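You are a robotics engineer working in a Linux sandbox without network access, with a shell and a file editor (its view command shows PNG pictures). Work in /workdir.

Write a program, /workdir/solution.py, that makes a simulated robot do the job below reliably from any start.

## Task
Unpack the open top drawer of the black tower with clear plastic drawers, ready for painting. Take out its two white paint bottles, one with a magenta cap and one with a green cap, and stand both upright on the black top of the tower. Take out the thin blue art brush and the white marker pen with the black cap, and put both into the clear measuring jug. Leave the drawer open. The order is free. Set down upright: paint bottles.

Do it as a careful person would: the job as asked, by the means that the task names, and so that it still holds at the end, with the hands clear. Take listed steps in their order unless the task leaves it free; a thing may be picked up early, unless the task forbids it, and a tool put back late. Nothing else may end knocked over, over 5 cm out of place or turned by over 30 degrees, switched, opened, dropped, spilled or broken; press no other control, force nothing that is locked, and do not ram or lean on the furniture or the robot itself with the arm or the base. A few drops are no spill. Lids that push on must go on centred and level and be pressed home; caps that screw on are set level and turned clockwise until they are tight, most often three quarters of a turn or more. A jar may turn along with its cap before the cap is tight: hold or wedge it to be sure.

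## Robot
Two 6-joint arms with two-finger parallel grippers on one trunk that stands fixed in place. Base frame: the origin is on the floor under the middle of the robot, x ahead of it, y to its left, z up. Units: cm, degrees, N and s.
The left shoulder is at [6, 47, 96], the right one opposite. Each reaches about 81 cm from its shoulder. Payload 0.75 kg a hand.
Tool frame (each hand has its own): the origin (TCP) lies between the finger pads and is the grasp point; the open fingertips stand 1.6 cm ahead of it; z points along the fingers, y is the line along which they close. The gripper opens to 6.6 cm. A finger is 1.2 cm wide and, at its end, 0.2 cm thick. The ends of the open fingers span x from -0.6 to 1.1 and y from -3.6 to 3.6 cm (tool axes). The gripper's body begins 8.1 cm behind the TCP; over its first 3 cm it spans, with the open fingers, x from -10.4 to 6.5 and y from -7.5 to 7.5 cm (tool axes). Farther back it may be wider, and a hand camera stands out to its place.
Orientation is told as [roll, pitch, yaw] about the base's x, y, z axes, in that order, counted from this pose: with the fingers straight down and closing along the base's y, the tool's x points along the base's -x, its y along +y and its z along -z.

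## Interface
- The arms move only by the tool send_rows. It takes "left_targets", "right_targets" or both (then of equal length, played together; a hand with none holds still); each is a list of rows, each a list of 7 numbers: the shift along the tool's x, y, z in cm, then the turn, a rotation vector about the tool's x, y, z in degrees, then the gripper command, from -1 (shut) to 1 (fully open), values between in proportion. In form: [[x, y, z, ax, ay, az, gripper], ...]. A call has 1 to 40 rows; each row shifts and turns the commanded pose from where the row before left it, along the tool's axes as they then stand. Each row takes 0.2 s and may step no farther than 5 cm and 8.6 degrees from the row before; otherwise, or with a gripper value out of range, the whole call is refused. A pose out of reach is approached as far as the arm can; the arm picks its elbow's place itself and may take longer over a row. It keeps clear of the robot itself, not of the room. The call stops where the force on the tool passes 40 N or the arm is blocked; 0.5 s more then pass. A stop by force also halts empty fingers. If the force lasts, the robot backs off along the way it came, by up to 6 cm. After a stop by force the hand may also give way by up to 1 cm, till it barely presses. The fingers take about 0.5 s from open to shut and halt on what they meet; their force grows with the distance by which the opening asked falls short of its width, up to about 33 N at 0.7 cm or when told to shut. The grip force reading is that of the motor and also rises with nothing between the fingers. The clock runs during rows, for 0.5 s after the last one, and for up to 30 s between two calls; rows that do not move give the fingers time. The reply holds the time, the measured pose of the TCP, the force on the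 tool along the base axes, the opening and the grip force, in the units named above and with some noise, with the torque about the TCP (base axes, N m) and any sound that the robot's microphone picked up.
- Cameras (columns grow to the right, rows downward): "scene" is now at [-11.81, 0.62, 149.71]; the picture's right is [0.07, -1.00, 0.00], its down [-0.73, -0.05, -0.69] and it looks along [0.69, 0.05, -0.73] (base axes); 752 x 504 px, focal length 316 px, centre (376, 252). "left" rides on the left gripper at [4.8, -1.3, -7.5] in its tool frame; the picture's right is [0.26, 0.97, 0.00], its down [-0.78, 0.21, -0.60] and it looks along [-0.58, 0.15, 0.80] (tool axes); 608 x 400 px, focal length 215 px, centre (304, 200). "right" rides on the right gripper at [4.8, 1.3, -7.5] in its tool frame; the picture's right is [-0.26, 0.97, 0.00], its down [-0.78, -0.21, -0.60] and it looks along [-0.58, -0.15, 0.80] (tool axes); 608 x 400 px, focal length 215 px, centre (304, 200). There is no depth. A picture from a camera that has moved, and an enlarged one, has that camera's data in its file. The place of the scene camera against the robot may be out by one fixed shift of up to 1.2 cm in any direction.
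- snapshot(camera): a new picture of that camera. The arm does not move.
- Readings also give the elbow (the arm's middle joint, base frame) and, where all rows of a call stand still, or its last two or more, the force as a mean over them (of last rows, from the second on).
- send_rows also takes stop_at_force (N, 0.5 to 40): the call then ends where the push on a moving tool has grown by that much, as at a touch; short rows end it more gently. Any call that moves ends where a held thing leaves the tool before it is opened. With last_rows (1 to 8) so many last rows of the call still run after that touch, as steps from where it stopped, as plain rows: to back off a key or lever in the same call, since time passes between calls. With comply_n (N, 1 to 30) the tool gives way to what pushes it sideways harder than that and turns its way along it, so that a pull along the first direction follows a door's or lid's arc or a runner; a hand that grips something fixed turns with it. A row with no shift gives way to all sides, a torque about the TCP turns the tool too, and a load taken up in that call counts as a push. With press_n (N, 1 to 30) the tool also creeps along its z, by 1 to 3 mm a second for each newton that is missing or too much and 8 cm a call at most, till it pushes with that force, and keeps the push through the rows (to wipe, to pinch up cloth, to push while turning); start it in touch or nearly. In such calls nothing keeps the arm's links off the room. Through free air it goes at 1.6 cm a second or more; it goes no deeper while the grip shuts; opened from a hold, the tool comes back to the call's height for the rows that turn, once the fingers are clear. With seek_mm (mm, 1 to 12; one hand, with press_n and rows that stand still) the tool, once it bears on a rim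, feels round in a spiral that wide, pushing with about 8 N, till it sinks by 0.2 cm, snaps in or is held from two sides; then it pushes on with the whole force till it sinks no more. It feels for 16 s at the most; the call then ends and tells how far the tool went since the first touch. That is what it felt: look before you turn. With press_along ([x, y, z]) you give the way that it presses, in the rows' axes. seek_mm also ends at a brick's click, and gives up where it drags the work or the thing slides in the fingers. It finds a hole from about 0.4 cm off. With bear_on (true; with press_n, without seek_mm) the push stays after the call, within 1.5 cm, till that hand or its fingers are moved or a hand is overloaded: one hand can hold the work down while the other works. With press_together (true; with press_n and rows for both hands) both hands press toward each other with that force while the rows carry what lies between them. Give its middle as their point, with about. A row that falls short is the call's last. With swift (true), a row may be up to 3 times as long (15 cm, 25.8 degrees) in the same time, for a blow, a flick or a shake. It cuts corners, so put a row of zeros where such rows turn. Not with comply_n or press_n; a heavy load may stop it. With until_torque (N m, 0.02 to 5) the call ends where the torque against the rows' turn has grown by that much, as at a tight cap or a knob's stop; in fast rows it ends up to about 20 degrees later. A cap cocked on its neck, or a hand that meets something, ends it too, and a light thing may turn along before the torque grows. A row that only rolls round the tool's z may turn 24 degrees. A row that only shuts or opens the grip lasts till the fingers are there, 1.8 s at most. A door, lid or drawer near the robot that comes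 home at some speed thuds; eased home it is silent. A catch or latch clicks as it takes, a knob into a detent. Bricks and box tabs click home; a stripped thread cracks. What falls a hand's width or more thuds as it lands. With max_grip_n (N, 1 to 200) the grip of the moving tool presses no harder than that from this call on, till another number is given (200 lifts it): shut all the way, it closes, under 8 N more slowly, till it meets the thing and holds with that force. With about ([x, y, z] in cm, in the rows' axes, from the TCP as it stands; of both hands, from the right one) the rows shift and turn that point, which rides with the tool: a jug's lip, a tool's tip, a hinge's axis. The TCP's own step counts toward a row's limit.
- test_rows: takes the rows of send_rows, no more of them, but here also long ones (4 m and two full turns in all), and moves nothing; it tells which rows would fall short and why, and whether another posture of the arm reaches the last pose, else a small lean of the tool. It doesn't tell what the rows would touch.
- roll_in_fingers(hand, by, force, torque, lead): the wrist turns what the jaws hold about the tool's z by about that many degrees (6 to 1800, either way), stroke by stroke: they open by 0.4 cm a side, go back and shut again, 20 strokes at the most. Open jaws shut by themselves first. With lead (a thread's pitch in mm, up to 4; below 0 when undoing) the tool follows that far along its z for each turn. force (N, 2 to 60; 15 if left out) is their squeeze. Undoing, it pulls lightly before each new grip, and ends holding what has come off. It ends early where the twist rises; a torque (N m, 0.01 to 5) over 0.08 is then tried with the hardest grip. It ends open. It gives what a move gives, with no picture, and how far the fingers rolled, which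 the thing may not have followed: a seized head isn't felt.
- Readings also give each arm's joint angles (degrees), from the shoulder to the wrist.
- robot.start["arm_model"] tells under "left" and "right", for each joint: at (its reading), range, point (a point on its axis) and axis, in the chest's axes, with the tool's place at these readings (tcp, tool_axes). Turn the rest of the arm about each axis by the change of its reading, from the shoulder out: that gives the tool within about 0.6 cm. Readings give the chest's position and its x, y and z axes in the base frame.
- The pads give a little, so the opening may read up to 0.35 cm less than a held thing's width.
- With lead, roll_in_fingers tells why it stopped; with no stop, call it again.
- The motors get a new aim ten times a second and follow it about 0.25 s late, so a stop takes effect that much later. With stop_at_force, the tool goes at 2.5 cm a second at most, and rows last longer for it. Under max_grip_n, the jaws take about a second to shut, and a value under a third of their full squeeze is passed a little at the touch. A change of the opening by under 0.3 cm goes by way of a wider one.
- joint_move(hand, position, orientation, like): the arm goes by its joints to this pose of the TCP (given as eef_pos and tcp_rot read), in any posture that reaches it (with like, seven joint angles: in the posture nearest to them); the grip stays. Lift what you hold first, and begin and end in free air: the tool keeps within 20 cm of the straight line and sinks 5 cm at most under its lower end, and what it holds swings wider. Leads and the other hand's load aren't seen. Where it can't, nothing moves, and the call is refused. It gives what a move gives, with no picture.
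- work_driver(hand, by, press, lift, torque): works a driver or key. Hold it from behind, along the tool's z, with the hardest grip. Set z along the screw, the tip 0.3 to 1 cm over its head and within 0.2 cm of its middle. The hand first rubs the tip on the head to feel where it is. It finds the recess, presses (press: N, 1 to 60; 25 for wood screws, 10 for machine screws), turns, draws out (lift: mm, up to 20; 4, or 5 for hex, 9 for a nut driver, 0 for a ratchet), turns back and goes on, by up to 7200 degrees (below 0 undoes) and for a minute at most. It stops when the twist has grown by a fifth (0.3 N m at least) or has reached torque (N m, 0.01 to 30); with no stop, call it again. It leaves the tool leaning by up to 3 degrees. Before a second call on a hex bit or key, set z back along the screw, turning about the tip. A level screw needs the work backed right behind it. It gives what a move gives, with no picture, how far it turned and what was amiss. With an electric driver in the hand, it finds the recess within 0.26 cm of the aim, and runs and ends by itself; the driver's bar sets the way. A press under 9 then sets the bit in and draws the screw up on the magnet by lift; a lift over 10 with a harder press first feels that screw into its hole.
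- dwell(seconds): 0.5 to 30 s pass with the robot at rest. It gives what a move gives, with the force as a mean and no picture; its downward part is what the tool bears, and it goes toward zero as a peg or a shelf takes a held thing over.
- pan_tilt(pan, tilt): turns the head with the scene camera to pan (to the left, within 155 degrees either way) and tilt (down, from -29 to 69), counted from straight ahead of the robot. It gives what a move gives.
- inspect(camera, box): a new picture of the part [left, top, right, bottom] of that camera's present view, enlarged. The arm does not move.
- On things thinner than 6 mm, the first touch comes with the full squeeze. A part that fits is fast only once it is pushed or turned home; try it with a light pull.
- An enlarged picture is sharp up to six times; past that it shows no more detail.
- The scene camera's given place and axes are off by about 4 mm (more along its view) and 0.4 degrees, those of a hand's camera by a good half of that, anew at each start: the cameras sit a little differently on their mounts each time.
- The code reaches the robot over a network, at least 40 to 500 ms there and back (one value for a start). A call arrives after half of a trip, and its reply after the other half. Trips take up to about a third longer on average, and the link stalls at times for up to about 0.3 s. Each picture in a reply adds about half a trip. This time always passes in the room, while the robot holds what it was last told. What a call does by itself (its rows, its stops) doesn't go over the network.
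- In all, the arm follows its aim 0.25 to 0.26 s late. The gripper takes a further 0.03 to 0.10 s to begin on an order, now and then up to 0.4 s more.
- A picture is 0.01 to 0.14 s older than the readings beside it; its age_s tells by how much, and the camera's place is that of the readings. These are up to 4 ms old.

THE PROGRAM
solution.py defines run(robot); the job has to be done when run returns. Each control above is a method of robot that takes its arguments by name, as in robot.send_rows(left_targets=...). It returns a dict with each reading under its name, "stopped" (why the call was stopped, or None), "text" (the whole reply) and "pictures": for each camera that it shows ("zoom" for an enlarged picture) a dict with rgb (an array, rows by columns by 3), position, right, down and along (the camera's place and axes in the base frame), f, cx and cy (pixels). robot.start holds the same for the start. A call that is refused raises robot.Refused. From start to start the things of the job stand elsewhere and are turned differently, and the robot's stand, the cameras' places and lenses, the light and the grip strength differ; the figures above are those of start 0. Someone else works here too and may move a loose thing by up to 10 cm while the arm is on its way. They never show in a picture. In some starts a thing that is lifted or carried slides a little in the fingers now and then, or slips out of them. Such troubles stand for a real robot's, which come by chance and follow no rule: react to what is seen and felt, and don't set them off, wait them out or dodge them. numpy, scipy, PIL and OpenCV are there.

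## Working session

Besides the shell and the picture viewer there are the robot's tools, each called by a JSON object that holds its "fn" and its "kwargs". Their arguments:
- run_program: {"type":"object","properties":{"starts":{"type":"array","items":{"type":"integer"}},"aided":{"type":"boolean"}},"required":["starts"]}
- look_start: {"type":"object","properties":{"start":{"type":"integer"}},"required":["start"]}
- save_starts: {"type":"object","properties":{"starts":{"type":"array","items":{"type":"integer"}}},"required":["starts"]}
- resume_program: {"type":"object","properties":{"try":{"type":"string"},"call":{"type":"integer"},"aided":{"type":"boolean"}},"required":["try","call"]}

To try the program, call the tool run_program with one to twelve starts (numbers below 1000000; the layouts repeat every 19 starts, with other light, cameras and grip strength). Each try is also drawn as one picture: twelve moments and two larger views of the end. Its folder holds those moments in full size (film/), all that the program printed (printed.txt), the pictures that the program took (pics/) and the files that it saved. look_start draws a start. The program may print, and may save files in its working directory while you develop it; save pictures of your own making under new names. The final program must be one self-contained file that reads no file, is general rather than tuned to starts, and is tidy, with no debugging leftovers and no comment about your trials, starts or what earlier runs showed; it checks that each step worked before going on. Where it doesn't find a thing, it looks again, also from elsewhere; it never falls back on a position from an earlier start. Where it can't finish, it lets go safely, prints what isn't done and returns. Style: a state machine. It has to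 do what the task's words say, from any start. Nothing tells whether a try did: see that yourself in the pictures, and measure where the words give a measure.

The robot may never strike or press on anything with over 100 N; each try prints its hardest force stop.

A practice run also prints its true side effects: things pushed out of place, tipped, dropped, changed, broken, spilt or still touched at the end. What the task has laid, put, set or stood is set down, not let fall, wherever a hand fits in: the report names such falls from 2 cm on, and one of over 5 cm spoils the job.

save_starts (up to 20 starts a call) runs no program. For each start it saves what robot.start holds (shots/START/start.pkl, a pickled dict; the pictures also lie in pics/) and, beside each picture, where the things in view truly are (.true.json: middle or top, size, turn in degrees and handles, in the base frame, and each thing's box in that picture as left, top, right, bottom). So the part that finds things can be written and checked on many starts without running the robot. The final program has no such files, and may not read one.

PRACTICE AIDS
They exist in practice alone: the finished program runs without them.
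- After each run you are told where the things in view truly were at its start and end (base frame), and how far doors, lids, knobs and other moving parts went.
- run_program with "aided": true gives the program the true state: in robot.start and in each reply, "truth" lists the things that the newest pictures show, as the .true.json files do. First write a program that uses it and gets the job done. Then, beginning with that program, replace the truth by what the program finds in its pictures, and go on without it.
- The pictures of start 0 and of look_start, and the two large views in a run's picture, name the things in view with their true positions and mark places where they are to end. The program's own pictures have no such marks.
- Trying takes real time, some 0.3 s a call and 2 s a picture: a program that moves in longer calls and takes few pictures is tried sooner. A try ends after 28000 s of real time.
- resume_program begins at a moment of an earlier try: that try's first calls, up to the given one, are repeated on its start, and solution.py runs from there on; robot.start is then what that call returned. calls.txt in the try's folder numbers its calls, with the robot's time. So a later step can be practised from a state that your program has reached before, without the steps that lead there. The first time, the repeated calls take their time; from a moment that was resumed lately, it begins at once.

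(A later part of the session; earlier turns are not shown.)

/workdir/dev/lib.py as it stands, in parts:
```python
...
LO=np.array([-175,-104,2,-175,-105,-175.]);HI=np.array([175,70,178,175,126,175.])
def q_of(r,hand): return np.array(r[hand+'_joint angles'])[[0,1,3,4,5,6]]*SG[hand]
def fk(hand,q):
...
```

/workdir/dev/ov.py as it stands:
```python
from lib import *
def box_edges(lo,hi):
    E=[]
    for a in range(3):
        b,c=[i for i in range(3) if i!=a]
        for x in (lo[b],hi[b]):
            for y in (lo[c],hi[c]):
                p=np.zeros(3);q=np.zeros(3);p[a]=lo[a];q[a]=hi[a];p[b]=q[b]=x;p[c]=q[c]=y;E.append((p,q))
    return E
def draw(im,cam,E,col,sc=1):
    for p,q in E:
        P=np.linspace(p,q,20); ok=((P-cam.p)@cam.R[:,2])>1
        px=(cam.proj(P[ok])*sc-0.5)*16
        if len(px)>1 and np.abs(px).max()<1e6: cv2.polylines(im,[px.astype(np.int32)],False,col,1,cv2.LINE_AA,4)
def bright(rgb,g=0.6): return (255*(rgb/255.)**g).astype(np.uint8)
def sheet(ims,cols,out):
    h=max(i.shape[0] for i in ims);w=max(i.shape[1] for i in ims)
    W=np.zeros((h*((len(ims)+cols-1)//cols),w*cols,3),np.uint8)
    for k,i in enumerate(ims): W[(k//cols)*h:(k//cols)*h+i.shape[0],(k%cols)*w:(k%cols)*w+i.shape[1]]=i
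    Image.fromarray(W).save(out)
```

View /workdir/v/a.png

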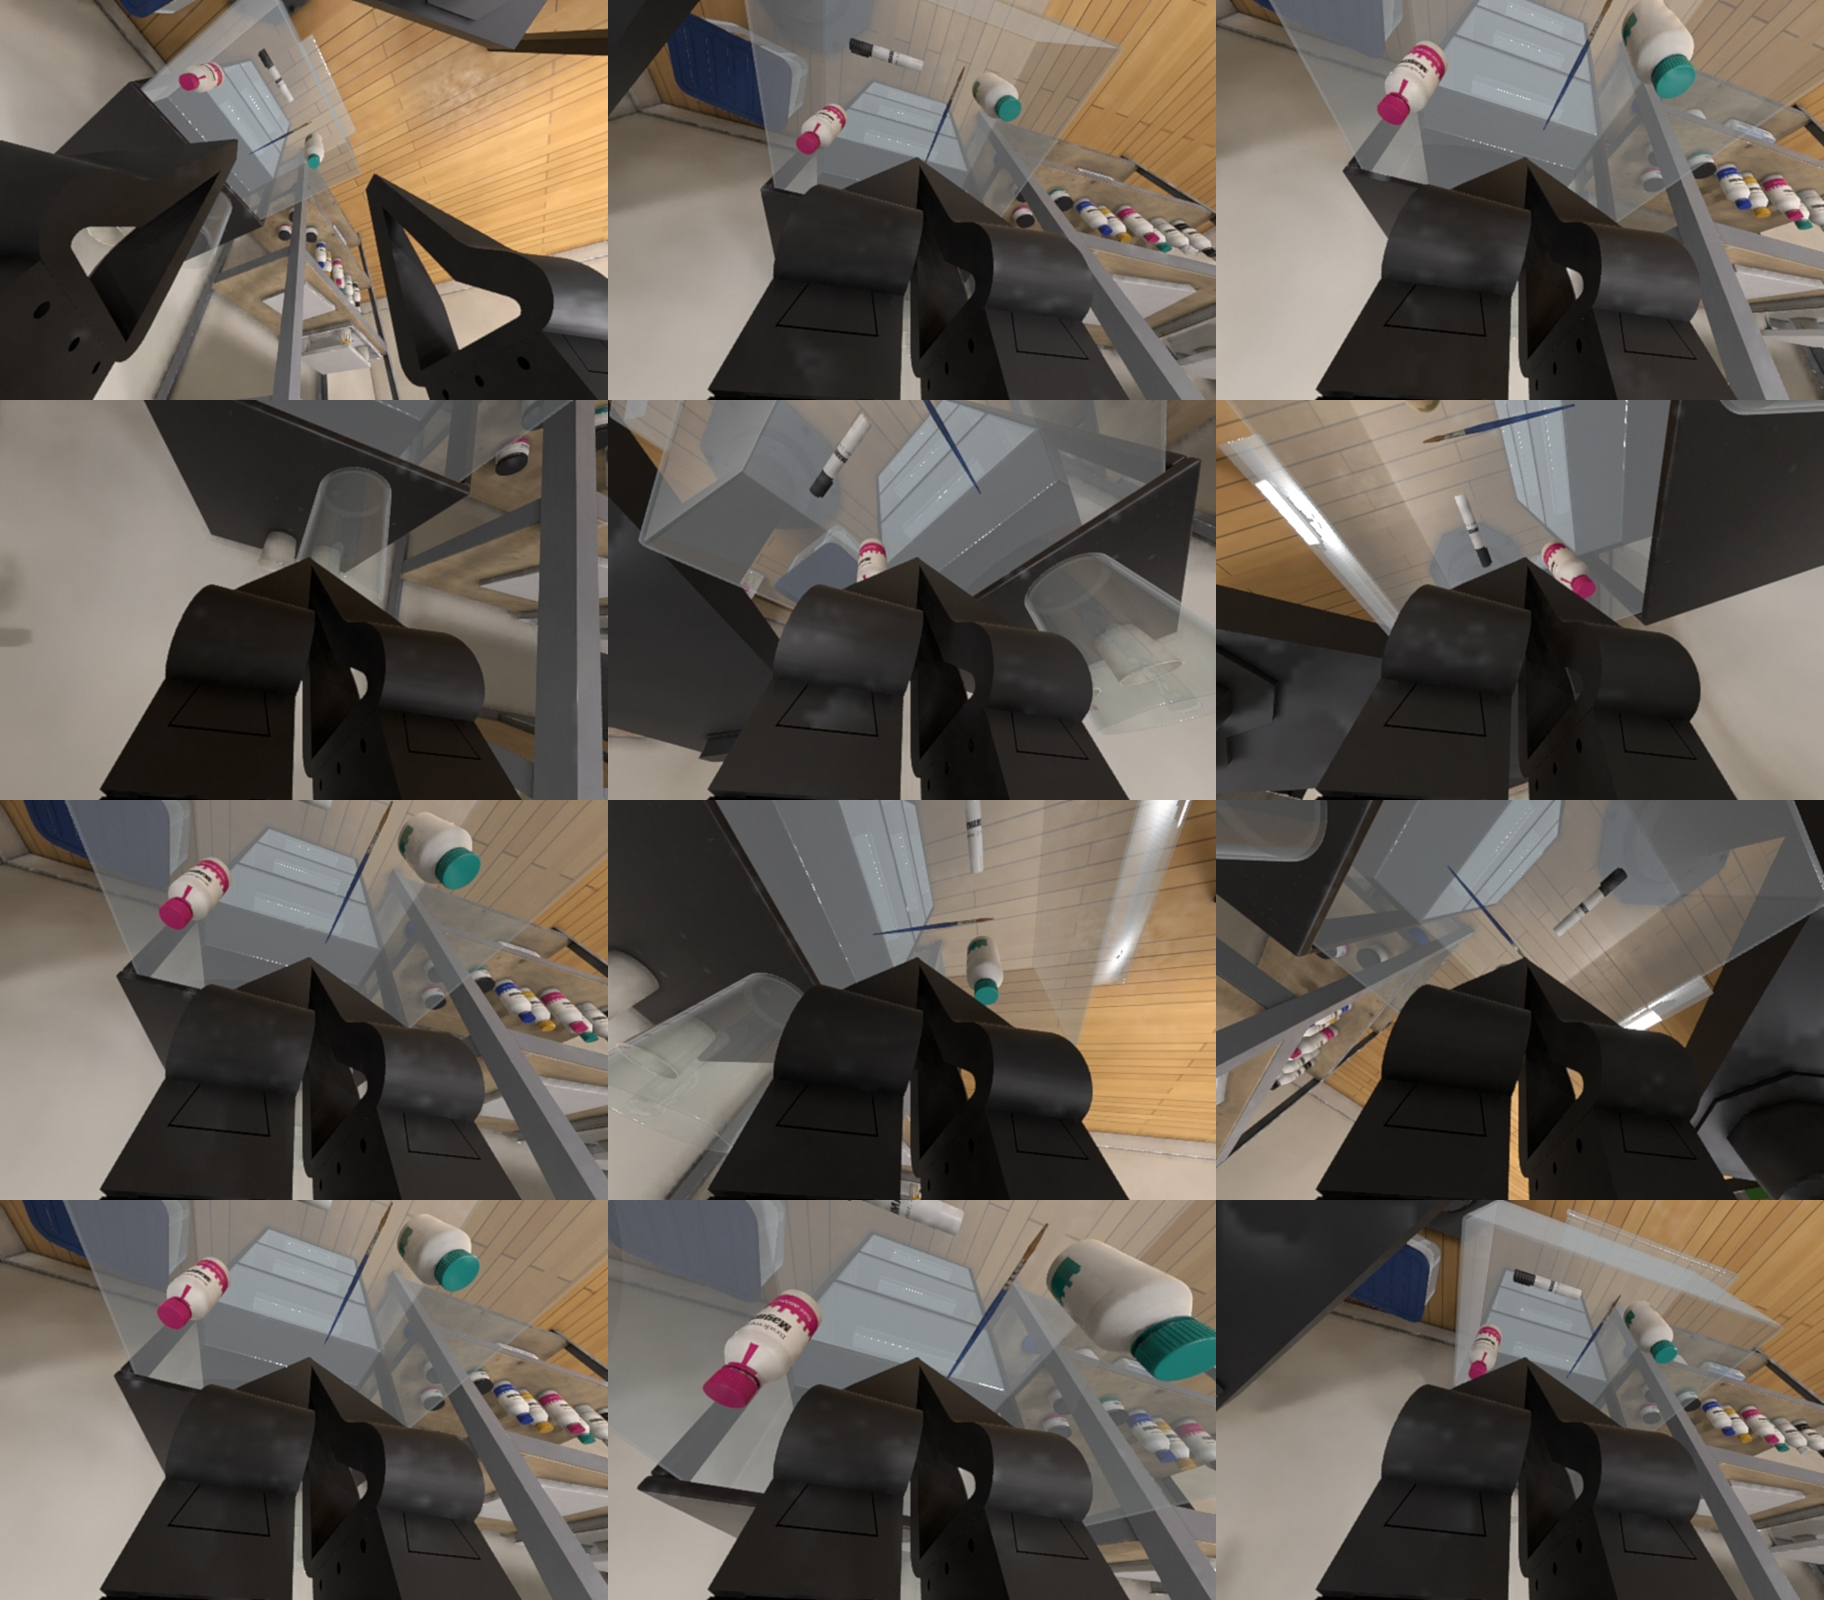

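```bash
cd /workdir/dev; python3 -c "
from ov import *
F=['../runs/003_start0/pics/00%d_zoom.png'%k for k in (4,5,6)]+['../runs/004_start1/pics/00%d_zoom.png'%k for k in (4,5,6)]
sheet([bright(np.array(Image.open(f).convert('RGB')),.8) for f in F],2,'../v/a.png')
"; cat ba2.py
```

```text
from edges import *
import glob,edges
np.set_printoptions(precision=2,suppress=True,linewidth=150)
V=[]
for s in range(19):
    d=pickle.load(open(f'../shots/{s}/start.pkl','rb')); h='right' if s==1 else 'left'; o,Rt=tower(s)
    if s not in (1,17): V.append((in_tower(Cam(d['pictures'][h]),s),Rt.T@(np.array(d[h+'_eef_pos'])-o)))
    V.append((in_tower(Cam(d['pictures']['scene']),s),np.array([20,0,80.])))
o,Rt=tower(0)
for run in ('006_start0','006_start19'):
    for f,r in hand_pics(run)[1:]: V.append((in_tower(Cam(loadpic(f)),0),Rt.T@(np.array(r['left_eef_pos'])-o)))
for run,s in (('003_start0',0),('004_start1',1)):
    V.append((in_tower(Cam(loadpic(f'../runs/{run}/pics/004_zoom.png')),s),np.array([20,0,80.])))
g=dict(th=19.5,tz=87.3,df=47.2,dw=18.,dr=86.8,dz=66.2,db=9.8,lf=19.2,lw=18.1,l1=64.9,l2=42.9,l3=21.,l4=0.4); keys=[k for k in g if k not in('hu','hw','db')]
for it in range(5):
    E=model(g); Fs=[fit(c,t,E) for c,t in V]
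    A=np.zeros((len(keys),)*2);b=np.zeros(len(keys)); stats={}
    for (c,t),F in zip(V,Fs):
        cc=about(c,F['x'],t); i,j=F['i'],F['j']; r=resid(cc,F['rays'],E,i,j)
        w=np.sqrt(F['ln'][i]/.1*np.exp(-(np.abs(r).max(1)/np.radians(.3))**2))[:,None]/np.radians(.25)
        Jc=np.stack([((resid(about(c,F['x']+np.eye(6)[k]*.01,t),F['rays'],E,i,j)-r)*w).ravel()/.01 for k in range(6)],1)
        Jg=np.stack([((resid(cc,F['rays'],model({**g,k:g[k]+.01}),i,j)-r)*w).ravel()/.01 for k in keys],1)
        P=np.diag(1/np.array([.4,.4,.4,3,3,3])**2); rr=(r*w).ravel()
        Hc=np.linalg.inv(Jc.T@Jc+P)
        A+=Jg.T@Jg-Jg.T@Jc@Hc@Jc.T@Jg; b+=Jg.T@rr-Jg.T@Jc@Hc@(Jc.T@rr+P@F['x'])
        for e in np.unique(j): stats.setdefault(e,[]).append(np.degrees(r[j==e]).mean())
    dx=-np.linalg.solve(A+np.eye(len(keys))*1,b)
    for k,v in zip(keys,dx): g[k]=round(g[k]+float(v),2)
    print(g, np.mean([F['q'] for F in Fs]))
print(dict(zip(keys,np.sqrt(np.diag(np.linalg.inv(A))).round(2).tolist())))
for e in sorted(stats): print(e,E[e].tolist(),len(stats[e]),np.mean(stats[e]).round(2),np.std(stats[e]).round(2))
print(np.mean([F['x'] for F in Fs],0))
ims=[]
for k in (-5,-4,-3,-2,-1,-11):
    c,t=V[k]; c=about(c,Fs[k]['x'],t); sc=2 if c.f<300 else 1.6
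    im=cv2.resize(bright(c.rgb,.8),None,fx=sc,fy=sc,interpolation=cv2.INTER_CUBIC); o=im.copy(); draw(o,c,model(g),(255,0,0),sc); im=cv2.addWeighted(im,.5,o,.5,0)
    ims.append(im[:500,200:1000] if c.f<300 else im[300:800,100:900])
sheet(ims,2,'../v/b.png')
```

View /workdir/v/a.png

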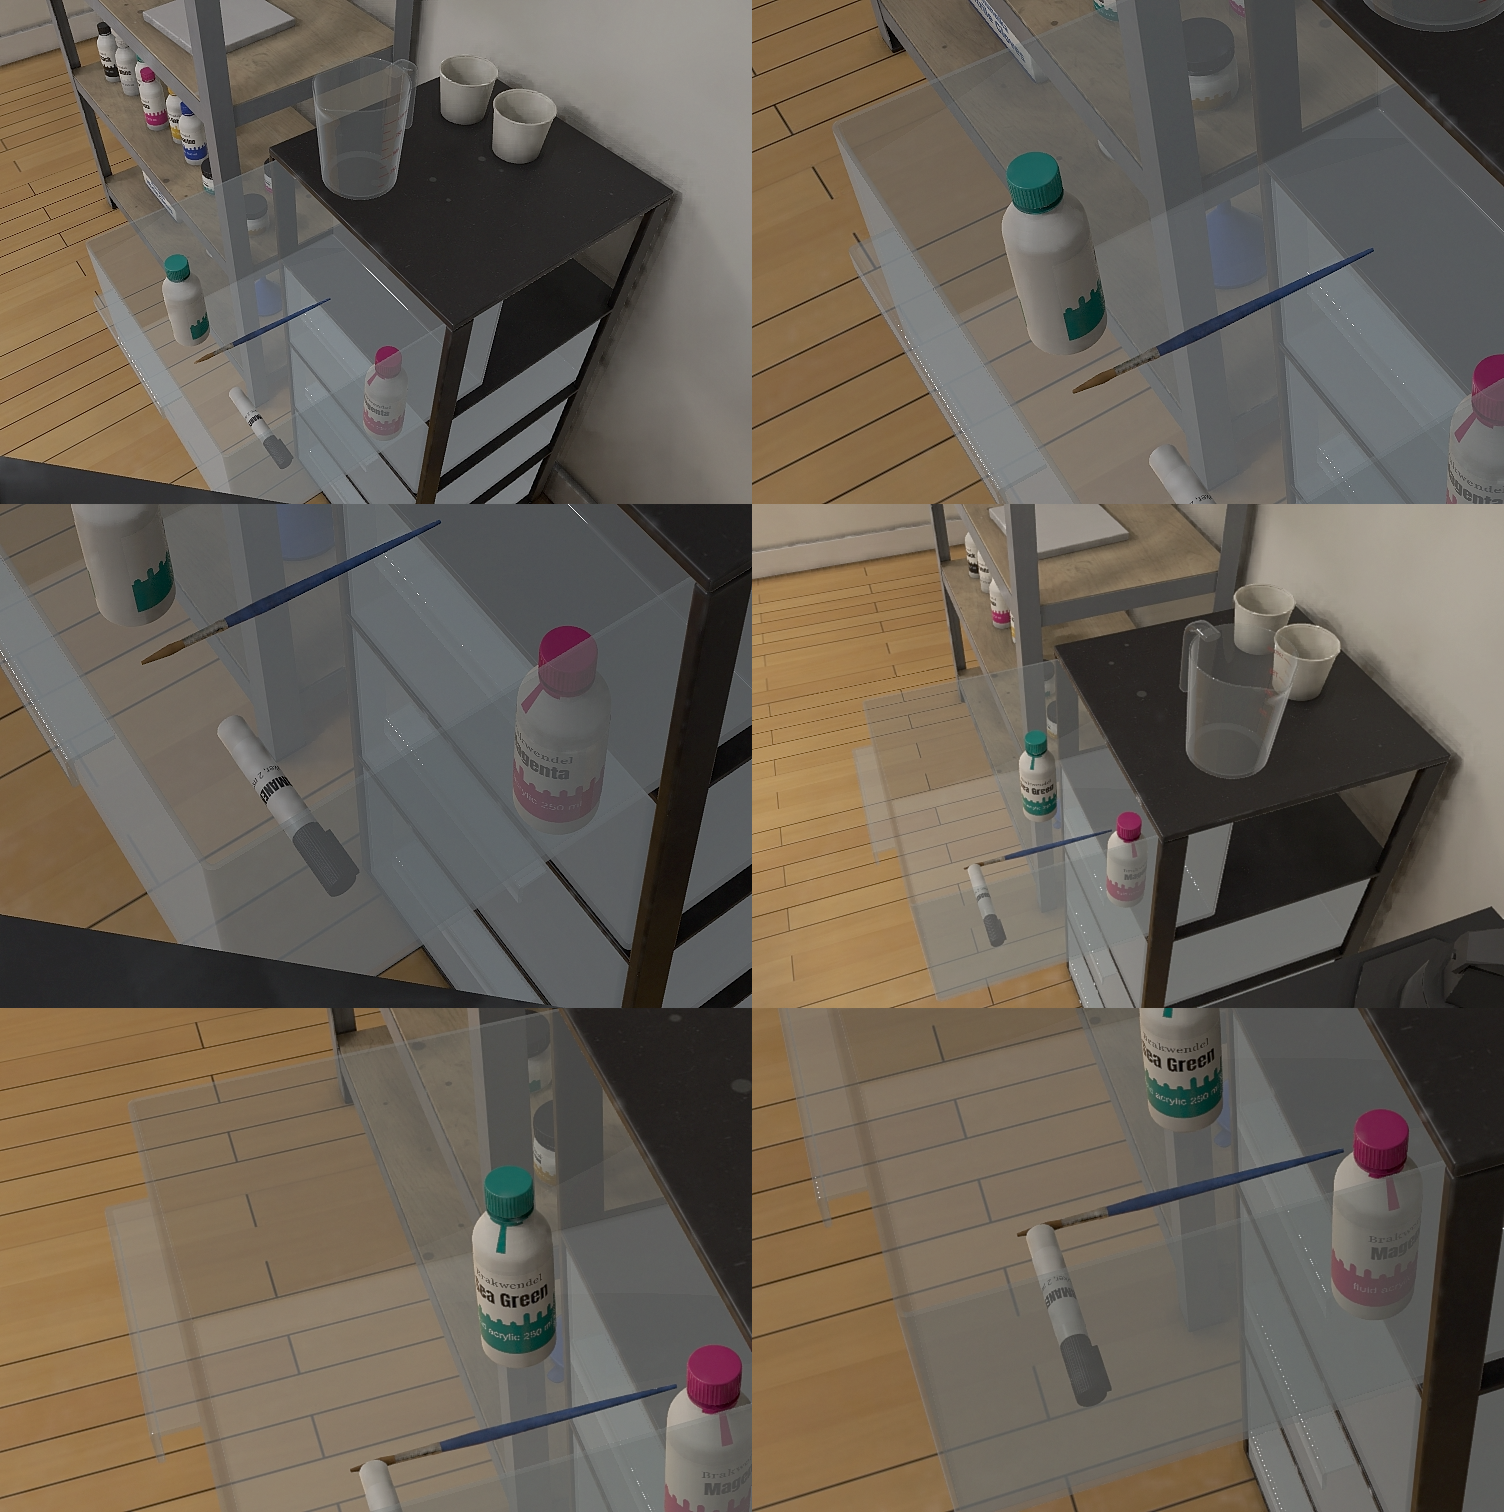

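```bash
mkdir -p /workdir/src; cd /workdir/src
cat > a_base.py <<'EOF'
"""Unpack the open top drawer of the tower: bottles onto its top, marker and brush into the jug.

Lengths are in cm and angles in degrees. Places are given in the tower's frame: its origin is on
the floor under the middle of the top, x points the way the drawer opens, and z points up.
"""
from dataclasses import dataclass, replace

import cv2
import numpy as np
from scipy.sparse import csr_matrix
from scipy.sparse.csgraph import dijkstra
from scipy.spatial import cKDTree
from scipy.spatial.transform import Rotation

X, Y, Z = 0, 1, 2
UP = np.array([0.0, 0.0, 1.0])
RNG = np.random.default_rng(0)

# ---------------------------------------------------------------- shapes of the things

TOP_Z, TOP_UNDER, TOP_HALF = 88.0, 86.9, 19.5
FLOOR_Z, RIM_Z, DRAWER_HALF, DRAWER_LENGTH = 66.5, 86.6, 18.0, 37.4
JUG_FOOT, JUG_RIM, JUG_HEIGHT, JUG_FLOOR, JUG_HANDLE = 5.0, 5.95, 14.5, 0.6, 9.5


@dataclass(frozen=True)
class Kind:
    """A round thing; s runs along its axis from the foot, or from the plain end."""
    name: str
    bottle: bool
    length: float
    rest: float         # height of the axis when it lies
    hull: tuple         # capsules (s0, s1, radius) that enclose it
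    grip: tuple         # where to hold it, counted from the end that goes down
    width: tuple        # openings of the fingers that mean it is held


BOTTLE_HULL = ((1.6, 9.9, 2.75), (12.5, 14.1, 1.85))
MAGENTA = Kind("magenta paint bottle", True, 15.2, 2.6, BOTTLE_HULL, (14.3, 14.3), (1.8, 3.8))
GREEN = replace(MAGENTA, name="green paint bottle")
MARKER = Kind("marker pen", False, 12.9, 0.95, ((0.6, 12.3, 1.0),), (10.2, 11.6), (1.1, 2.6))
BRUSH = Kind("art brush", False, 22.5, 0.45, ((0.3, 22.2, 0.45),), (12.5, 16.0), (0.2, 1.2))
KINDS = (MAGENTA, GREEN, MARKER, BRUSH)


@dataclass
class Thing:
    kind: Kind
    foot: np.ndarray
    axis: np.ndarray

    def at(self, s):
        return self.foot + np.multiply.outer(s, self.axis)

    def middle(self):
        return self.at(self.kind.length / 2)

    def moved(self, pose):
        return Thing(self.kind, apply(pose, self.foot), pose[:3, :3] @ self.axis)

    def away_from(self, other):
        ends = [0, self.kind.length]
        return norm(self.at(ends) - other.at(ends)).max()


# ---------------------------------------------------------------- poses (4 x 4, singly or stacked)

def norm(v):
    return np.linalg.norm(v, axis=-1)


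def unit(v):
    return v / np.maximum(norm(v), 1e-9)[..., None]


def vec(*parts):
    return np.stack(np.broadcast_arrays(*parts), -1).astype(float)


def polar(length, degrees, z=0.0):
    return vec(length * np.cos(np.radians(degrees)), length * np.sin(np.radians(degrees)), z)


def shift(v):
    v = np.asarray(v, float)
    pose = np.tile(np.eye(4), v.shape[:-1] + (1, 1))
    pose[..., :3, 3] = v
    return pose


def turn(axis, degrees):
    a = np.radians(degrees)
    pose = np.tile(np.eye(4), np.shape(a) + (1, 1))
    i, j = (axis + 1) % 3, (axis + 2) % 3
    pose[..., i, i] = pose[..., j, j] = np.cos(a)
    pose[..., j, i], pose[..., i, j] = np.sin(a), -np.sin(a)
    return pose


def twist(x):
    """The pose of a shift x[:3] and a rotation vector x[3:]."""
    x = np.array(x, float)
    pose = shift(x[..., :3])
    pose[..., :3, :3] = Rotation.from_rotvec(x[..., 3:], degrees=True).as_matrix()
    return pose


def untwist(pose):
    return np.concatenate([pose[..., :3, 3], Rotation.from_matrix(pose[..., :3, :3]).as_rotvec(degrees=True)], -1)


def frame(origin, z, y):
    """The pose at origin with this z axis, and its y axis as near to y as can be."""
    x = unit(np.cross(y, z))
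    pose = shift(origin + 0 * x)
    pose[..., :3, 0], pose[..., :3, 1], pose[..., :3, 2] = x, np.cross(z, x), z
    return pose


def apply(pose, points):
    if np.ndim(points) == 1:
        return pose[..., :3, :3] @ points + pose[..., :3, 3]
    return points @ np.swapaxes(pose[..., :3, :3], -1, -2) + pose[..., None, :3, 3]


inv = np.linalg.inv


# ---------------------------------------------------------------- the arm

JOINT_LOW = np.array([-170, -100, 6, -168, 12, -168])
JOINT_HIGH = np.array([170, 66, 172, 168, 120, 168])
UPPER_ARM, FOREARM, HAND_LENGTH, REACH, OPENING = np.array([5.955, 0, 30]), 30.0, 20.0, 59.6, 6.6


class Arm:
    """Kinematics of one arm, in the tower's frame, with the errors that the hand camera has shown.

    errors: shift and turn of the tower, offsets of the joints, shift and turn of the tool.
    """
    SPREAD = np.repeat([0.8, 0.4, 0.5, 1.5, 0.3, 2.0], 3)

    def __init__(self, hand, base):
        self.hand, self.base = hand, base
        self.shoulder = shift([6, 47 if hand == "left" else -47, 96])
        self.signs = np.array([-1, 1, 1, -1, 1, -1]) if hand == "left" else np.ones(6)
        self.errors, self.doubt = np.zeros(18), np.diag(self.SPREAD ** 2)

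    def joints(self, reading):
        return np.array(reading[self.hand + "_joint angles"])[[0, 1, 3, 4, 5, 6]] * self.signs

    def chain(self, q):
        """Elbow and tool in the robot's base frame, as the motors would read them."""
        q = np.moveaxis(q, -1, 0)
        elbow = self.shoulder @ turn(Z, q[0]) @ turn(Y, q[1]) @ shift(UPPER_ARM) @ turn(Y, q[2] - 90)
        wrist = elbow @ shift([FOREARM, 0, 0]) @ turn(X, q[3]) @ turn(Y, q[4]) @ turn(X, q[5])
        return elbow, wrist @ (turn(Y, 90) @ shift([0, 0, HAND_LENGTH]))

    def placed(self, errors):
        return shift(TOP_Z * UP) @ twist(errors[:6]) @ shift(-TOP_Z * UP) @ self.base

    def links(self, q, errors=None):
        """Elbow and tool where they truly are."""
        errors = self.errors if errors is None else errors
        elbow, tool = self.chain(q + errors[6:12])
        base = self.placed(errors)
        return base @ elbow, base @ tool @ twist(errors[12:])

    def tool(self, q):
        return self.links(q)[1]

    def solve(self, tool):
        """Joint readings that bring the tool there, elbow up; NaN where there are none."""
        end = inv(self.placed(self.errors) @ self.shoulder) @ tool @ inv(twist(self.errors[12:]))
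        wrist = end[..., :3, 3] - HAND_LENGTH * end[..., :3, 2]
        far, upper = np.clip(norm(wrist), 1, 60.5), norm(UPPER_ARM)
        waist = np.degrees(np.arctan2(wrist[..., 1], wrist[..., 0]))
        rise = np.arctan2(wrist[..., 2], norm(wrist[..., :2]))
        lift = np.degrees(rise + np.arccos((upper ** 2 + far ** 2 - FOREARM ** 2) / (2 * upper * far)))
        dip = np.degrees(np.arccos((FOREARM ** 2 + far ** 2 - upper ** 2) / (2 * FOREARM * far)) - rise)
        shoulder = np.degrees(np.arctan2(UPPER_ARM[2], UPPER_ARM[0])) - lift
        m = turn(Y, -dip) @ turn(Z, -waist) @ end @ turn(Y, -90)
        q = vec(waist, shoulder, dip - shoulder + 90, np.degrees(np.arctan2(m[..., 1, 0], -m[..., 2, 0])),
                np.degrees(np.arccos(np.clip(m[..., 0, 0], -1, 1))),
                np.degrees(np.arctan2(m[..., 0, 1], m[..., 0, 2]))) - self.errors[6:12]
        ok = (norm(wrist) < REACH) & (q > JOINT_LOW).all(-1) & (q < JOINT_HIGH).all(-1)
        return np.where(ok[..., None], q, np.nan)


# Balls (x, y, z, radius) that fill the hand, in the tool's frame; a finger's y counts from its pad.
FINGER = np.array([[0.2, 0.15, 1.3, 0.35]] + [[0.15 + side * x, r, z, r] for side in (-1, 1) for x, z, r in
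                  ((0.5, 0, 0.5), (0.8, -1.7, 0.85), (1.1, -3.5, 1.2), (1.4, -5.3, 1.3))])
PALM = np.array([[x, y, -8.5, 1.6] for x in (-0.5, 0.9) for y in (-6.2, -3.3, 0, 3.3, 6.2)]
                + [[4.9, 0, -8.6, 2.3]] + [[x, 0, -11.6, 2.8] for x in (-4, -6.8, -9.2)]
                + [[0, 0, z, 3.5] for z in (-11.5, -14.5, -17.5, -20)])
FOREARM_BALLS = np.array([[x, 0, 0, r] for x, r in ((27, 3.8), (24, 3.8), (21, 3.8), (17, 3), (13, 3), (8, 3.5))])


def finger_balls(gap):
    balls = np.tile(FINGER, np.shape(gap) + (2, 1))
    balls[..., 1] = (balls[..., 1] + np.asarray(gap)[..., None] / 2) * np.repeat([-1, 1], len(FINGER))
    return balls


def thing_balls(kind, foot, axis):
    s, r = np.array([(s, r) for a, b, r in kind.hull for s in np.linspace(a, b, int((b - a) / 1.6) + 2)]).T
    centres = foot[..., None, :] + s[:, None] * axis[..., None, :]
    return np.concatenate([centres, np.broadcast_to(r[:, None], centres.shape[:-1] + (1,))], -1)


EOF
cat > b_plan.py <<'EOF'
# ---------------------------------------------------------------- what is in the way

def box_distance(points, low, high):
    low, high = np.array(low, np.float32), np.array(high, np.float32)
    d = [np.maximum(low[i] - points[..., i], points[..., i] - high[i]) for i in range(len(low))]
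    return np.sqrt(sum(np.maximum(x, 0) ** 2 for x in d)) + np.minimum(np.maximum.reduce(d), 0)


def line_distance(points, a, b):
    a, d = np.asarray(a, np.float32), np.subtract(b, a, dtype=np.float32)
    p = [points[..., i] - a[i] for i in range(len(a))]
    t = np.clip(sum(x * y for x, y in zip(p, d)) / (d @ d), 0, 1)
    return np.sqrt(sum((x - t * y) ** 2 for x, y in zip(p, d)))


class World:
    """The tower, the robot's own stand, the jug and the things as they were last seen."""

    def __init__(self, arm, front):
        self.arm, self.front = arm, front
        self.things, self.jug, self.handles = {}, None, ()

    def in_drawer(self, points):
        return box_distance(points, (self.front - DRAWER_LENGTH, -DRAWER_HALF), (self.front, DRAWER_HALF))

    def on_top(self, points):
        return box_distance(points, (-TOP_HALF, -TOP_HALF), (TOP_HALF, TOP_HALF))

    def distance(self, points, without=None):
        points = points.astype(np.float32)
        height = points[..., 2]
        d = [height - FLOOR_Z,
             np.hypot(self.in_drawer(points), np.maximum(height - RIM_Z, 0)) - 0.2,
             box_distance(points, (-TOP_HALF, -TOP_HALF, TOP_UNDER), (TOP_HALF, TOP_HALF, TOP_Z)),
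             box_distance(points, (self.front, -9, 80), (self.front + 3, 9, RIM_Z)),
             box_distance(points, (-99, -99, 0), (24, -32, 199)), points[..., 0] + TOP_HALF,
             box_distance(apply(inv(self.arm.base).astype(np.float32), points), (-40, -61, 0), (19, 61, 84))]
        if self.jug is not None:
            section = vec(np.hypot(points[..., 0] - self.jug[0], points[..., 1] - self.jug[1]), height - TOP_Z)
            d.append(line_distance(section, (JUG_FOOT, 0), (JUG_RIM, JUG_HEIGHT)) - 0.2)
            for way in self.handles:
                bar = self.jug + polar(JUG_HANDLE - 0.3, way, 12.5)
                d.append(line_distance(points, bar, bar - 9 * UP) - 1.2)
                d.append(line_distance(points, bar, self.jug + polar(JUG_RIM + 1, way, 12.5)) - 1.1)
                d.append(line_distance(points, self.jug + polar(-5.6, way, 13), self.jug + polar(-6.6, way, 14)) - 0.6)
        d += [self.thing_distance(points, t) + (0 if t.kind.bottle else 0.7)
              for t in self.things.values() if t.kind is not without]
        return np.minimum.reduce(d)

    @staticmethod
    def thing_distance(points, thing):
        return np.minimum.reduce([line_distance(points, thing.at(a), thing.at(b)) - r for a, b, r in thing.kind.hull])

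    def clearance(self, q, gap, load=None, without=None, ground=None):
        """The least distance of arm, hand and load from all else; fingers and load may touch the ground."""
        elbow, tool = self.arm.links(q)
        parts = [(elbow, FOREARM_BALLS, False), (tool, PALM, False), (tool, finger_balls(gap), True)]
        if load is not None:
            parts.append((tool, load, True))
        centres, radii = [], []
        for pose, balls, may_touch in parts:
            points = apply(pose, balls[..., :3])
            if may_touch and ground is not None:
                points[..., 2] = np.maximum(points[..., 2], ground + balls[..., 3] + 3)
            centres.append(points)
            radii.append(np.broadcast_to(balls[..., 3], points.shape[:-1]))
        return (self.distance(np.concatenate(centres, -2), without) - np.concatenate(radii, -1)).min(-1)


def risk(clearance):
    return 12 * np.exp(-np.maximum(clearance, -3) / 0.7)


# ---------------------------------------------------------------- ways through the free space

JOINT_LEVER = np.array([0.9, 0.8, 0.6, 0.22, 0.35, 0.2])      # cm of motion for a degree


def between(a, b, step=1.0):
    return np.linspace(a, b, int(norm((b - a) * JOINT_LEVER) / step) + 2)


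def even(path, count):
    way = np.r_[0, np.cumsum(norm(np.diff(path, axis=0) * JOINT_LEVER) + 1e-6)]
    return np.stack([np.interp(np.linspace(0, way[-1], count), way, joint) for joint in path.T], 1)


def plan_path(world, start, goal, gap, held=None, size=900):
    """Joint readings from start to goal that keep clear of everything, or None."""
    arm = world.arm
    load = None if held is None else thing_balls(held.kind, held.foot, held.axis)

    def clearance(q):
        return world.clearance(q, gap, load, held and held.kind)

    def toll(q):
        cost = 1 + 4 * risk(clearance(q)) + 3 * np.maximum(14 - q[..., 4], 0)
        if held is not None:
            tool = arm.tool(q)
            middle = apply(tool, held.middle())
            beside = np.minimum(world.in_drawer(middle), np.maximum(world.on_top(middle), middle[..., 0] - 22))
            cost += 0.4 * np.clip(beside + 6, 0, 12) + 0.1 * np.maximum(middle[..., 2] - 98, 0)
            if held.kind.bottle:
                cost += 25 * (1 - tool[..., 2, :3] @ held.axis)
        return cost

    def cost(paths):
        tolls = toll(paths)
        return (norm(np.diff(paths, axis=-2) * JOINT_LEVER) * (tolls[..., 1:] + tolls[..., :-1]) / 2).sum(-1)

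    n = 5 * size
    base = start + np.clip(RNG.uniform(-0.6, 1.6, (n, 1)), 0, 1) * (goal - start)
    noise = (RNG.normal(size=(n, 6)) * [6, 6, 8, 16, 16, 16] + [2, 0, 16, 0, 0, 0]) * RNG.uniform(0.05, 1.2, (n, 1))
    nodes = arm.solve(shift(noise[:, :3]) @ arm.tool(base) @ twist(noise * [0, 0, 0, 1, 1, 1]))
    nodes = nodes[np.isfinite(nodes[:, 0])]
    nodes = np.vstack([start, goal, nodes[clearance(nodes) > 0.5][:size]])
    tolls = np.minimum(toll(nodes), 25)
    length, j = cKDTree(nodes * JOINT_LEVER).query(nodes * JOINT_LEVER, min(len(nodes), 22))
    pairs = {tuple(sorted(p)) for p in zip(np.repeat(np.arange(len(nodes)), j.shape[1] - 1), j[:, 1:].ravel())}
    i, j = np.array(sorted(pairs | {(0, 1)})).T
    weight = norm((nodes[i] - nodes[j]) * JOINT_LEVER) * (tolls[i] + tolls[j]) / 2 + 1e-3
    index, tested = {pair: k for k, pair in enumerate(zip(i, j))}, np.zeros(len(i), bool)
    for _ in range(400):
        before = dijkstra(csr_matrix((weight, (i, j)), (len(nodes),) * 2), False, 1, True)[1]
        route = [0]
        while route[-1] != 1:
            route.append(before[route[-1]])
        edges = [k for k in (index[tuple(sorted(p))] for p in zip(route, route[1:])) if not tested[k]]
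        if not edges:
            break
        edges = np.array(edges)
        count = int(norm((nodes[i[edges]] - nodes[j[edges]]) * JOINT_LEVER).max() / 1.5) + 3
        weight[edges] = cost(np.linspace(nodes[i[edges]], nodes[j[edges]], count, axis=1)) + 1e-3
        tested[edges] = True

    count = int(np.clip(norm(np.diff(nodes[route], axis=0) * JOINT_LEVER).sum() / 1.8, 6, 70))
    path, t = even(nodes[route], count), np.linspace(0, 1, count)
    for _ in range(45):
        middle, width = RNG.uniform(0, 1), RNG.uniform(0.12, 0.5)
        first, last = np.searchsorted(t, [max(middle - width, 0), min(middle + width, 1)])
        piece = path[first:last + 1]
        if len(piece) > 2:
            bump = np.sin(np.linspace(0, np.pi, len(piece)))[:, None]
            straight = np.linspace(piece[0], piece[-1], len(piece))
            options = piece + bump * RNG.normal(size=(16, 1, 6)) / JOINT_LEVER * RNG.uniform(0.1, 1.2, (16, 1, 1))
            options[:3] = piece + np.reshape([0, 0.25, 0.7], (3, 1, 1)) * (straight - piece)
            options[3:, 1:-1] = np.clip(options[3:, 1:-1], JOINT_LOW, JOINT_HIGH)
            path[first:last + 1] = options[cost(options).argmin()]
            path = even(path, count)
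    least = min(0.5, clearance(np.array([start, goal])).min() - 0.3)
    return path if clearance(even(path, 3 * count)).min() > least else None


# ---------------------------------------------------------------- where to take hold and to let go

def ground_under(thing):
    return TOP_Z if thing.middle()[2] > RIM_Z else FLOOR_Z


def backed(tool, distance):
    """The tool drawn back, partly along its own axis and partly upward."""
    return shift(np.asarray(distance)[..., None] * unit(0.5 * UP - tool[..., :3, 2])) @ tool


def rate(world, tools, gap, load=None, without=None, ground=None):
    """The risk of each row of poses (infinite where one is out of reach)."""
    q = world.arm.solve(tools)
    ok = np.isfinite(q).all((1, 2)) & (np.abs(np.diff(q, axis=1)).max((1, 2), initial=0) < 50)
    cost = np.full(len(tools), np.inf)
    if ok.any():
        gap = np.broadcast_to(gap, len(tools))[ok, None]
        load = load if load is None or load.ndim == 2 else load[ok, None]
        slack = np.minimum(q[ok] - JOINT_LOW, JOINT_HIGH - q[ok]).min((1, 2))
        cost[ok] = risk(world.clearance(q[ok], gap, load, without, ground).min(1)) + 1.5 * np.exp(-slack / 4)
    return cost


def evolve(cost_of, low, high, size, rounds=5):
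    """The cheapest point of a box of parameters, by random trials that close in on the best."""
    low, high = np.array(low, float), np.array(high, float)
    points = RNG.uniform(low, high, (size, len(low)))
    costs = cost_of(points)
    for k in range(rounds):
        best = np.argsort(costs)[:max(4, 60 >> k)]
        trials = points[RNG.choice(best, size // 8)]
        trials = np.clip(trials + RNG.normal(size=trials.shape) * (high - low) * 0.09 * 0.7 ** k, low, high)
        points, costs = np.vstack([points[best], trials]), np.r_[costs[best], cost_of(trials)]
    return points[costs.argmin()], costs.min()


class Choice:
    """Grasps of a thing and the places to let go of it, as functions of rows of parameters."""
    BACK = np.array([0, 3.0, 6.0])

    def __init__(self, world, kind, spots):
        self.world, self.kind, self.spots = world, kind, spots

    def grasps(self, thing, p):
        """p: which end goes down, camera side, place along it, angle to its axis, turn about it, opening."""
        kind, upright = self.kind, thing.axis[2] > 0.7
        other_end = (p[:, 0] > 0.5) & (not kind.bottle)
        s = kind.grip[0] + p[:, 2] * (kind.grip[1] - kind.grip[0])
        along = np.where(other_end[:, None], -thing.axis, thing.axis)
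        centre = thing.at(np.where(other_end, kind.length - s, s))
        spin = p[:, 4] * (180 if upright else 22)
        tool = frame(centre, -along, (0, 1, 0) if upright else np.cross(along, UP)) @ turn(Z, spin)
        tool = tool @ turn(Y, p[:, 3]) @ turn(Z, 180 * (p[:, 1] > 0.5))
        gap = np.minimum(2 * (1.55 if kind.bottle else kind.rest) + p[:, 5], OPENING)
        cost = 2.5 * np.exp(-(p[:, 5] - 1) / 0.6)
        if not upright:
            tips = apply(tool, np.array([[x, 0, 1.6] for x in (-0.2, 0.5)]))[..., 2].min(1)
            sunk = np.maximum(ground_under(thing) + 0.1 - tips, 0) / np.maximum(-tool[:, 2, 2], 0.3)
            tool = tool @ shift(vec(0, 0, -sunk))
            cost += (spin / 14) ** 2 + np.where(tool[:, 2, 2] > -0.55, np.inf, 0) + 0.4 * other_end * (kind is BRUSH)
        back = inv(tool)
        return tool, gap, apply(back, thing.foot), back[:, :3, :3] @ thing.axis, cost

    def grasp_cost(self, thing, p):
        tool, gap, _, _, cost = self.grasps(thing, p)
        steps = backed(tool[:, None], self.BACK)
        cost += rate(self.world, np.concatenate([shift(3 * UP) @ tool[:, None], steps], 1), gap,
                     None, self.kind, ground_under(thing))
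        return cost + risk((self.world.thing_distance(apply(tool, PALM[:, :3]), thing) - PALM[:, 3]).min(1))

    def puts(self, foot, axis, p):
        """p: two for the place, heading of the hand, two for the lean, height. Foot and axis are in the tool."""
        world, kind = self.world, self.kind
        if kind.bottle:
            place, along = vec(p[:, 0] * 16, p[:, 1] * 16, TOP_Z), UP
            cost = self.spots(place)
        else:
            flip = (norm(foot) < kind.length / 2)[..., None]
            foot, axis = np.where(flip, foot + kind.length * axis, foot), np.where(flip, -axis, axis)
            place = world.jug + vec(3.3 * p[:, 0], 3.3 * p[:, 1], JUG_FLOOR + 0.4 + p[:, 5])
            along = unit(vec(0.6 * p[:, 3], 0.6 * p[:, 4], 1))
            cost = 0.7 * p[:, 5] + 0.5 * p[:, 5] ** 2 + np.where(norm(p[:, :2]) > 1, np.inf, 0)
        outward = unit((place - apply(world.arm.base, world.arm.shoulder[:3, 3])) * [1, 1, 0])
        tool = frame(place, along, outward) @ turn(Z, p[:, 2]) @ inv(frame(foot, axis, UP))
        return tool, cost

    def put_cost(self, foot, axis, p):
        tool, cost = self.puts(foot, axis, p)
        load, gap = thing_balls(self.kind, foot, axis), self.kind.width[1]
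        cost += rate(self.world, shift(vec(0, 0, [0, 3.5])) @ tool[:, None], gap - 0.6, load, self.kind, TOP_Z)
        cost += rate(self.world, backed(tool[:, None], self.BACK), gap + 1.2, None, self.kind, TOP_Z)
        return cost

    GRASP = np.array([[0, 0, 0, 10, -1, 1.2], [1, 1, 1, 100, 1, 3.4]])
    PUT = np.array([[-1, -1, -70, -1, -1, 0], [1, 1, 70, 1, 1, 3]])

    def best_put(self, held):
        p, cost = evolve(lambda p: self.put_cost(held.foot, held.axis, p), *self.PUT, 6000)
        return self.puts(held.foot, held.axis, p[None])[0][0], cost

    def best_grasp(self, thing):
        """Parameters of the grasp that serves best for both taking and putting."""
        def both(p):
            cost = self.grasp_cost(thing, p[:, :6])
            ok = cost < 60
            if ok.any():
                foot, axis = self.grasps(thing, p[ok, :6])[2:4]
                cost[ok] += self.put_cost(foot, axis, p[ok, 6:])
            return np.where(ok, cost, np.inf)

        p, cost = evolve(both, *np.hstack([self.GRASP, self.PUT]), 24000, 8)
        return p, cost


EOF
cat > /workdir/dev/build.py <<'EOF'
import glob
src=''.join(open(f).read() for f in sorted(glob.glob('/workdir/src/[a-z]_*.py')))
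open('/workdir/dev/prog.py','w').write(src.rstrip()+'\n')
print(src.count('\n'),'lines')
EOF
cat > /workdir/dev/tru.py <<'EOF'
import json,numpy as np
from prog import *
def base_of(start):
    o,a=((55,-48.3,0),90) if start%19==1 else ((66,-2.3,0),135)
    return inv(shift(o)@turn(Z,a))
def from_truth(L,B):
    out={};jug=None
    for t in L:
        if 'centre' not in t: continue
        c=apply(B,np.array(t['centre'],float)); d=B[:3,:3]@polar(1,t['yaw']); n=t['name']
        if 'bottle' in n and t['tilt']<30:
            k=MAGENTA if 'magenta' in n else GREEN; out[k]=Thing(k,c-7.4*UP,UP)
        elif 'brush' in n: out[BRUSH]=Thing(BRUSH,c-11.25*d-0.05*UP,d)
        elif 'marker' in n:
            d=np.cross(UP,d); out[MARKER]=Thing(MARKER,c-5.95*d,d)
        elif 'jug' in n: jug=(np.r_[(c-1.5*d)[:2],88.],np.degrees(np.arctan2(d[1],d[0])))
    return out,jug
def layout(s):
    L=sum([json.load(open(f'/workdir/shots/{s%19}/pics/000_{c}.true.json'))['things'] for c in ('scene','left','right')],[])
    return from_truth(L,base_of(s))
EOF
cat > /workdir/dev/t_plan.py <<'EOF'
from tru import *
import time,sys
np.set_printoptions(precision=1,suppress=True,linewidth=170)
for s in map(int,sys.argv[1:]):
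    arm=Arm('right' if s==1 else 'left',base_of(s)); w=World(arm,47.2); w.things,(w.jug,h)=layout(s); w.handles=[h]
    def spots(p):
        edge=np.abs(p[...,:2]).max(-1)
        return 2*np.exp((edge-15.5)/1.2)+np.where(p[...,0]<0,np.inf,0)+np.where(norm((p-w.jug)[...,:2])<8,np.inf,0)
    q=np.array([-36.9,-1.3,61,0,120,-36.8]) if s!=1 else np.array([0,-19.2,90.8,0,108.9,0])
    print('start',s)
    for k in KINDS:
        t0=time.time(); c=Choice(w,k,spots); th=w.things[k]; p,cost=c.best_grasp(th); t1=time.time()
        tool,gap,foot,axis,_=[x[0] for x in c.grasps(th,p[None,:6])]; held=Thing(k,foot,axis)
        put,pc=c.best_put(held); t2=time.time()
        qg=arm.solve(tool); qp=arm.solve(put); load=thing_balls(k,foot,axis)
        p1=plan_path(w,q,arm.solve(backed(tool,6.)),gap); t3=time.time()
        p2=plan_path(w,arm.solve(shift(3*UP)@tool),arm.solve(shift(3.5*UP)@put),k.width[1]-.6,held); t4=time.time()
        c1=p1 is not None and w.clearance(even(p1,200),gap).min(); c2=p2 is not None and w.clearance(even(p2,200),k.width[1]-.6,load,k).min()
        w.things[k]=held.moved(put)
        print(' %-7s cost %.1f put %.1f'%(k.name[:7],cost,pc),p[:6],'clr %.1f %.1f paths %.1f %.1f'%(w.clearance(qg,gap,None,k,FLOOR_Z),w.clearance(qp,k.width[1],load,k,TOP_Z),c1,c2),'foot',w.things[k].foot,w.things[k].axis,'t',np.diff([t0,t1,t2,t3,t4]))
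        q=arm.solve(backed(put,6.))
        if k is MARKER: del w.things[k]
EOF
cd /workdir/dev; python3 build.py; export OMP_NUM_THREADS=1; time python3 t_plan.py 0 1 11
```

```text
478 lines
start 0
 magenta cost 7.2 put 0.2 [ 0.5  0.9  0.9 39.4  0.3  1.6] clr 0.5 3.0 paths 2.8 -0.2 foot [10.7 10.4 88. ] [-0.  0.  1.] t [7.7 0.5 0.5 0.6]
 green p cost 2.6 put 2.2 [ 0.3  0.6  0.8 46.8 -0.6  2.4] clr 3.1 2.1 paths 3.5 1.8 foot [14.5  3.8 88. ] [-0. -0.  1.] t [10.   0.5  0.5  0.6]
 marker  cost 4.9 put 3.8 [ 0.8  0.1  1.  55.6 -0.4  2.7] clr 2.1 1.7 paths 2.5 2.1 foot [ 10.1  -8.3 102.6] [ 0.1  0.1 -1. ] t [9.  0.8 0.6 0.9]
 art bru cost 0.8 put 0.5 [ 0.1  0.   1.  78.4  0.   3.3] clr 3.0 2.8 paths 3.0 2.5 foot [14.5 -7.3 89. ] [-0.3  0.1  1. ] t [7.5 1.  0.5 1. ]
start 1
 magenta cost 6.3 put 0.2 [ 0.   0.8  0.9 58.6  0.1  2.6] clr 0.6 3.0 paths 2.3 0.9 foot [  0.2 -10.1  88. ] [0. 0. 1.] t [5.5 1.3 0.7 1.2]
 green p cost 0.7 put 0.2 [ 0.9  1.   0.6 56.3 -0.3  3.1] clr 3.1 3.0 paths 3.7 1.8 foot [ 10.3 -10.3  88. ] [-0. -0.  1.] t [5.9 1.2 0.6 0.4]
 marker  cost 20.4 put 15.0 [ 0.8  0.   0.9 93.1 -0.9  1.5] clr 2.9 0.8 paths 3.0 1.6 foot [  3.    7.  102.7] [ 0.4  0.3 -0.8] t [6.  1.5 0.7 1. ]
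 art bru cost 4.0 put 1.1 [ 0.5  0.3  1.  85.9  0.7  2.5] clr 3.0 2.2 paths 3.1 2.5 foot [ 5.1 11.3 89.1] [ 0.2 -0.3  0.9] t [6.4 1.5 0.8 1.3]
start 11
 magenta cost 0.3 put 0.2 [ 0.4  0.9  0.7 51.2  0.3  3.4] clr 4.9 3.0 paths 3.7 1.8 foot [ 9.2 -8.1 88. ] [-0. -0.  1.] t [9.3 0.5 0.4 0.6]
 green p cost 1.0 put 0.9 [ 0.6  0.6  0.  41.1 -0.6  3.3] clr 5.5 2.8 paths 3.7 1.8 foot [13.6 -1.1 88. ] [-0.  0.  1.] t [8.5 0.5 0.4 0.6]
 marker  cost 5.4 put 4.5 [ 0.9  0.   1.  58.3 -0.4  3.4] clr 2.0 1.9 paths 2.5 2.0 foot [  7.7   9.2 103.4] [ 0.2  0.1 -1. ] t [8.7 0.8 0.5 0.9]
 art bru cost 10.7 put 1.4 [ 0.9  0.1  0.5 75.3  1.   3.4] clr 0.9 2.2 paths 0.6 0.8 foot [  4.9   7.6 110.3] [ 0.3  0.1 -0.9] t [6.2 1.  0.6 1. ]
real	2m0.094s
user	1m42.741s
sys	0m16.859s
```

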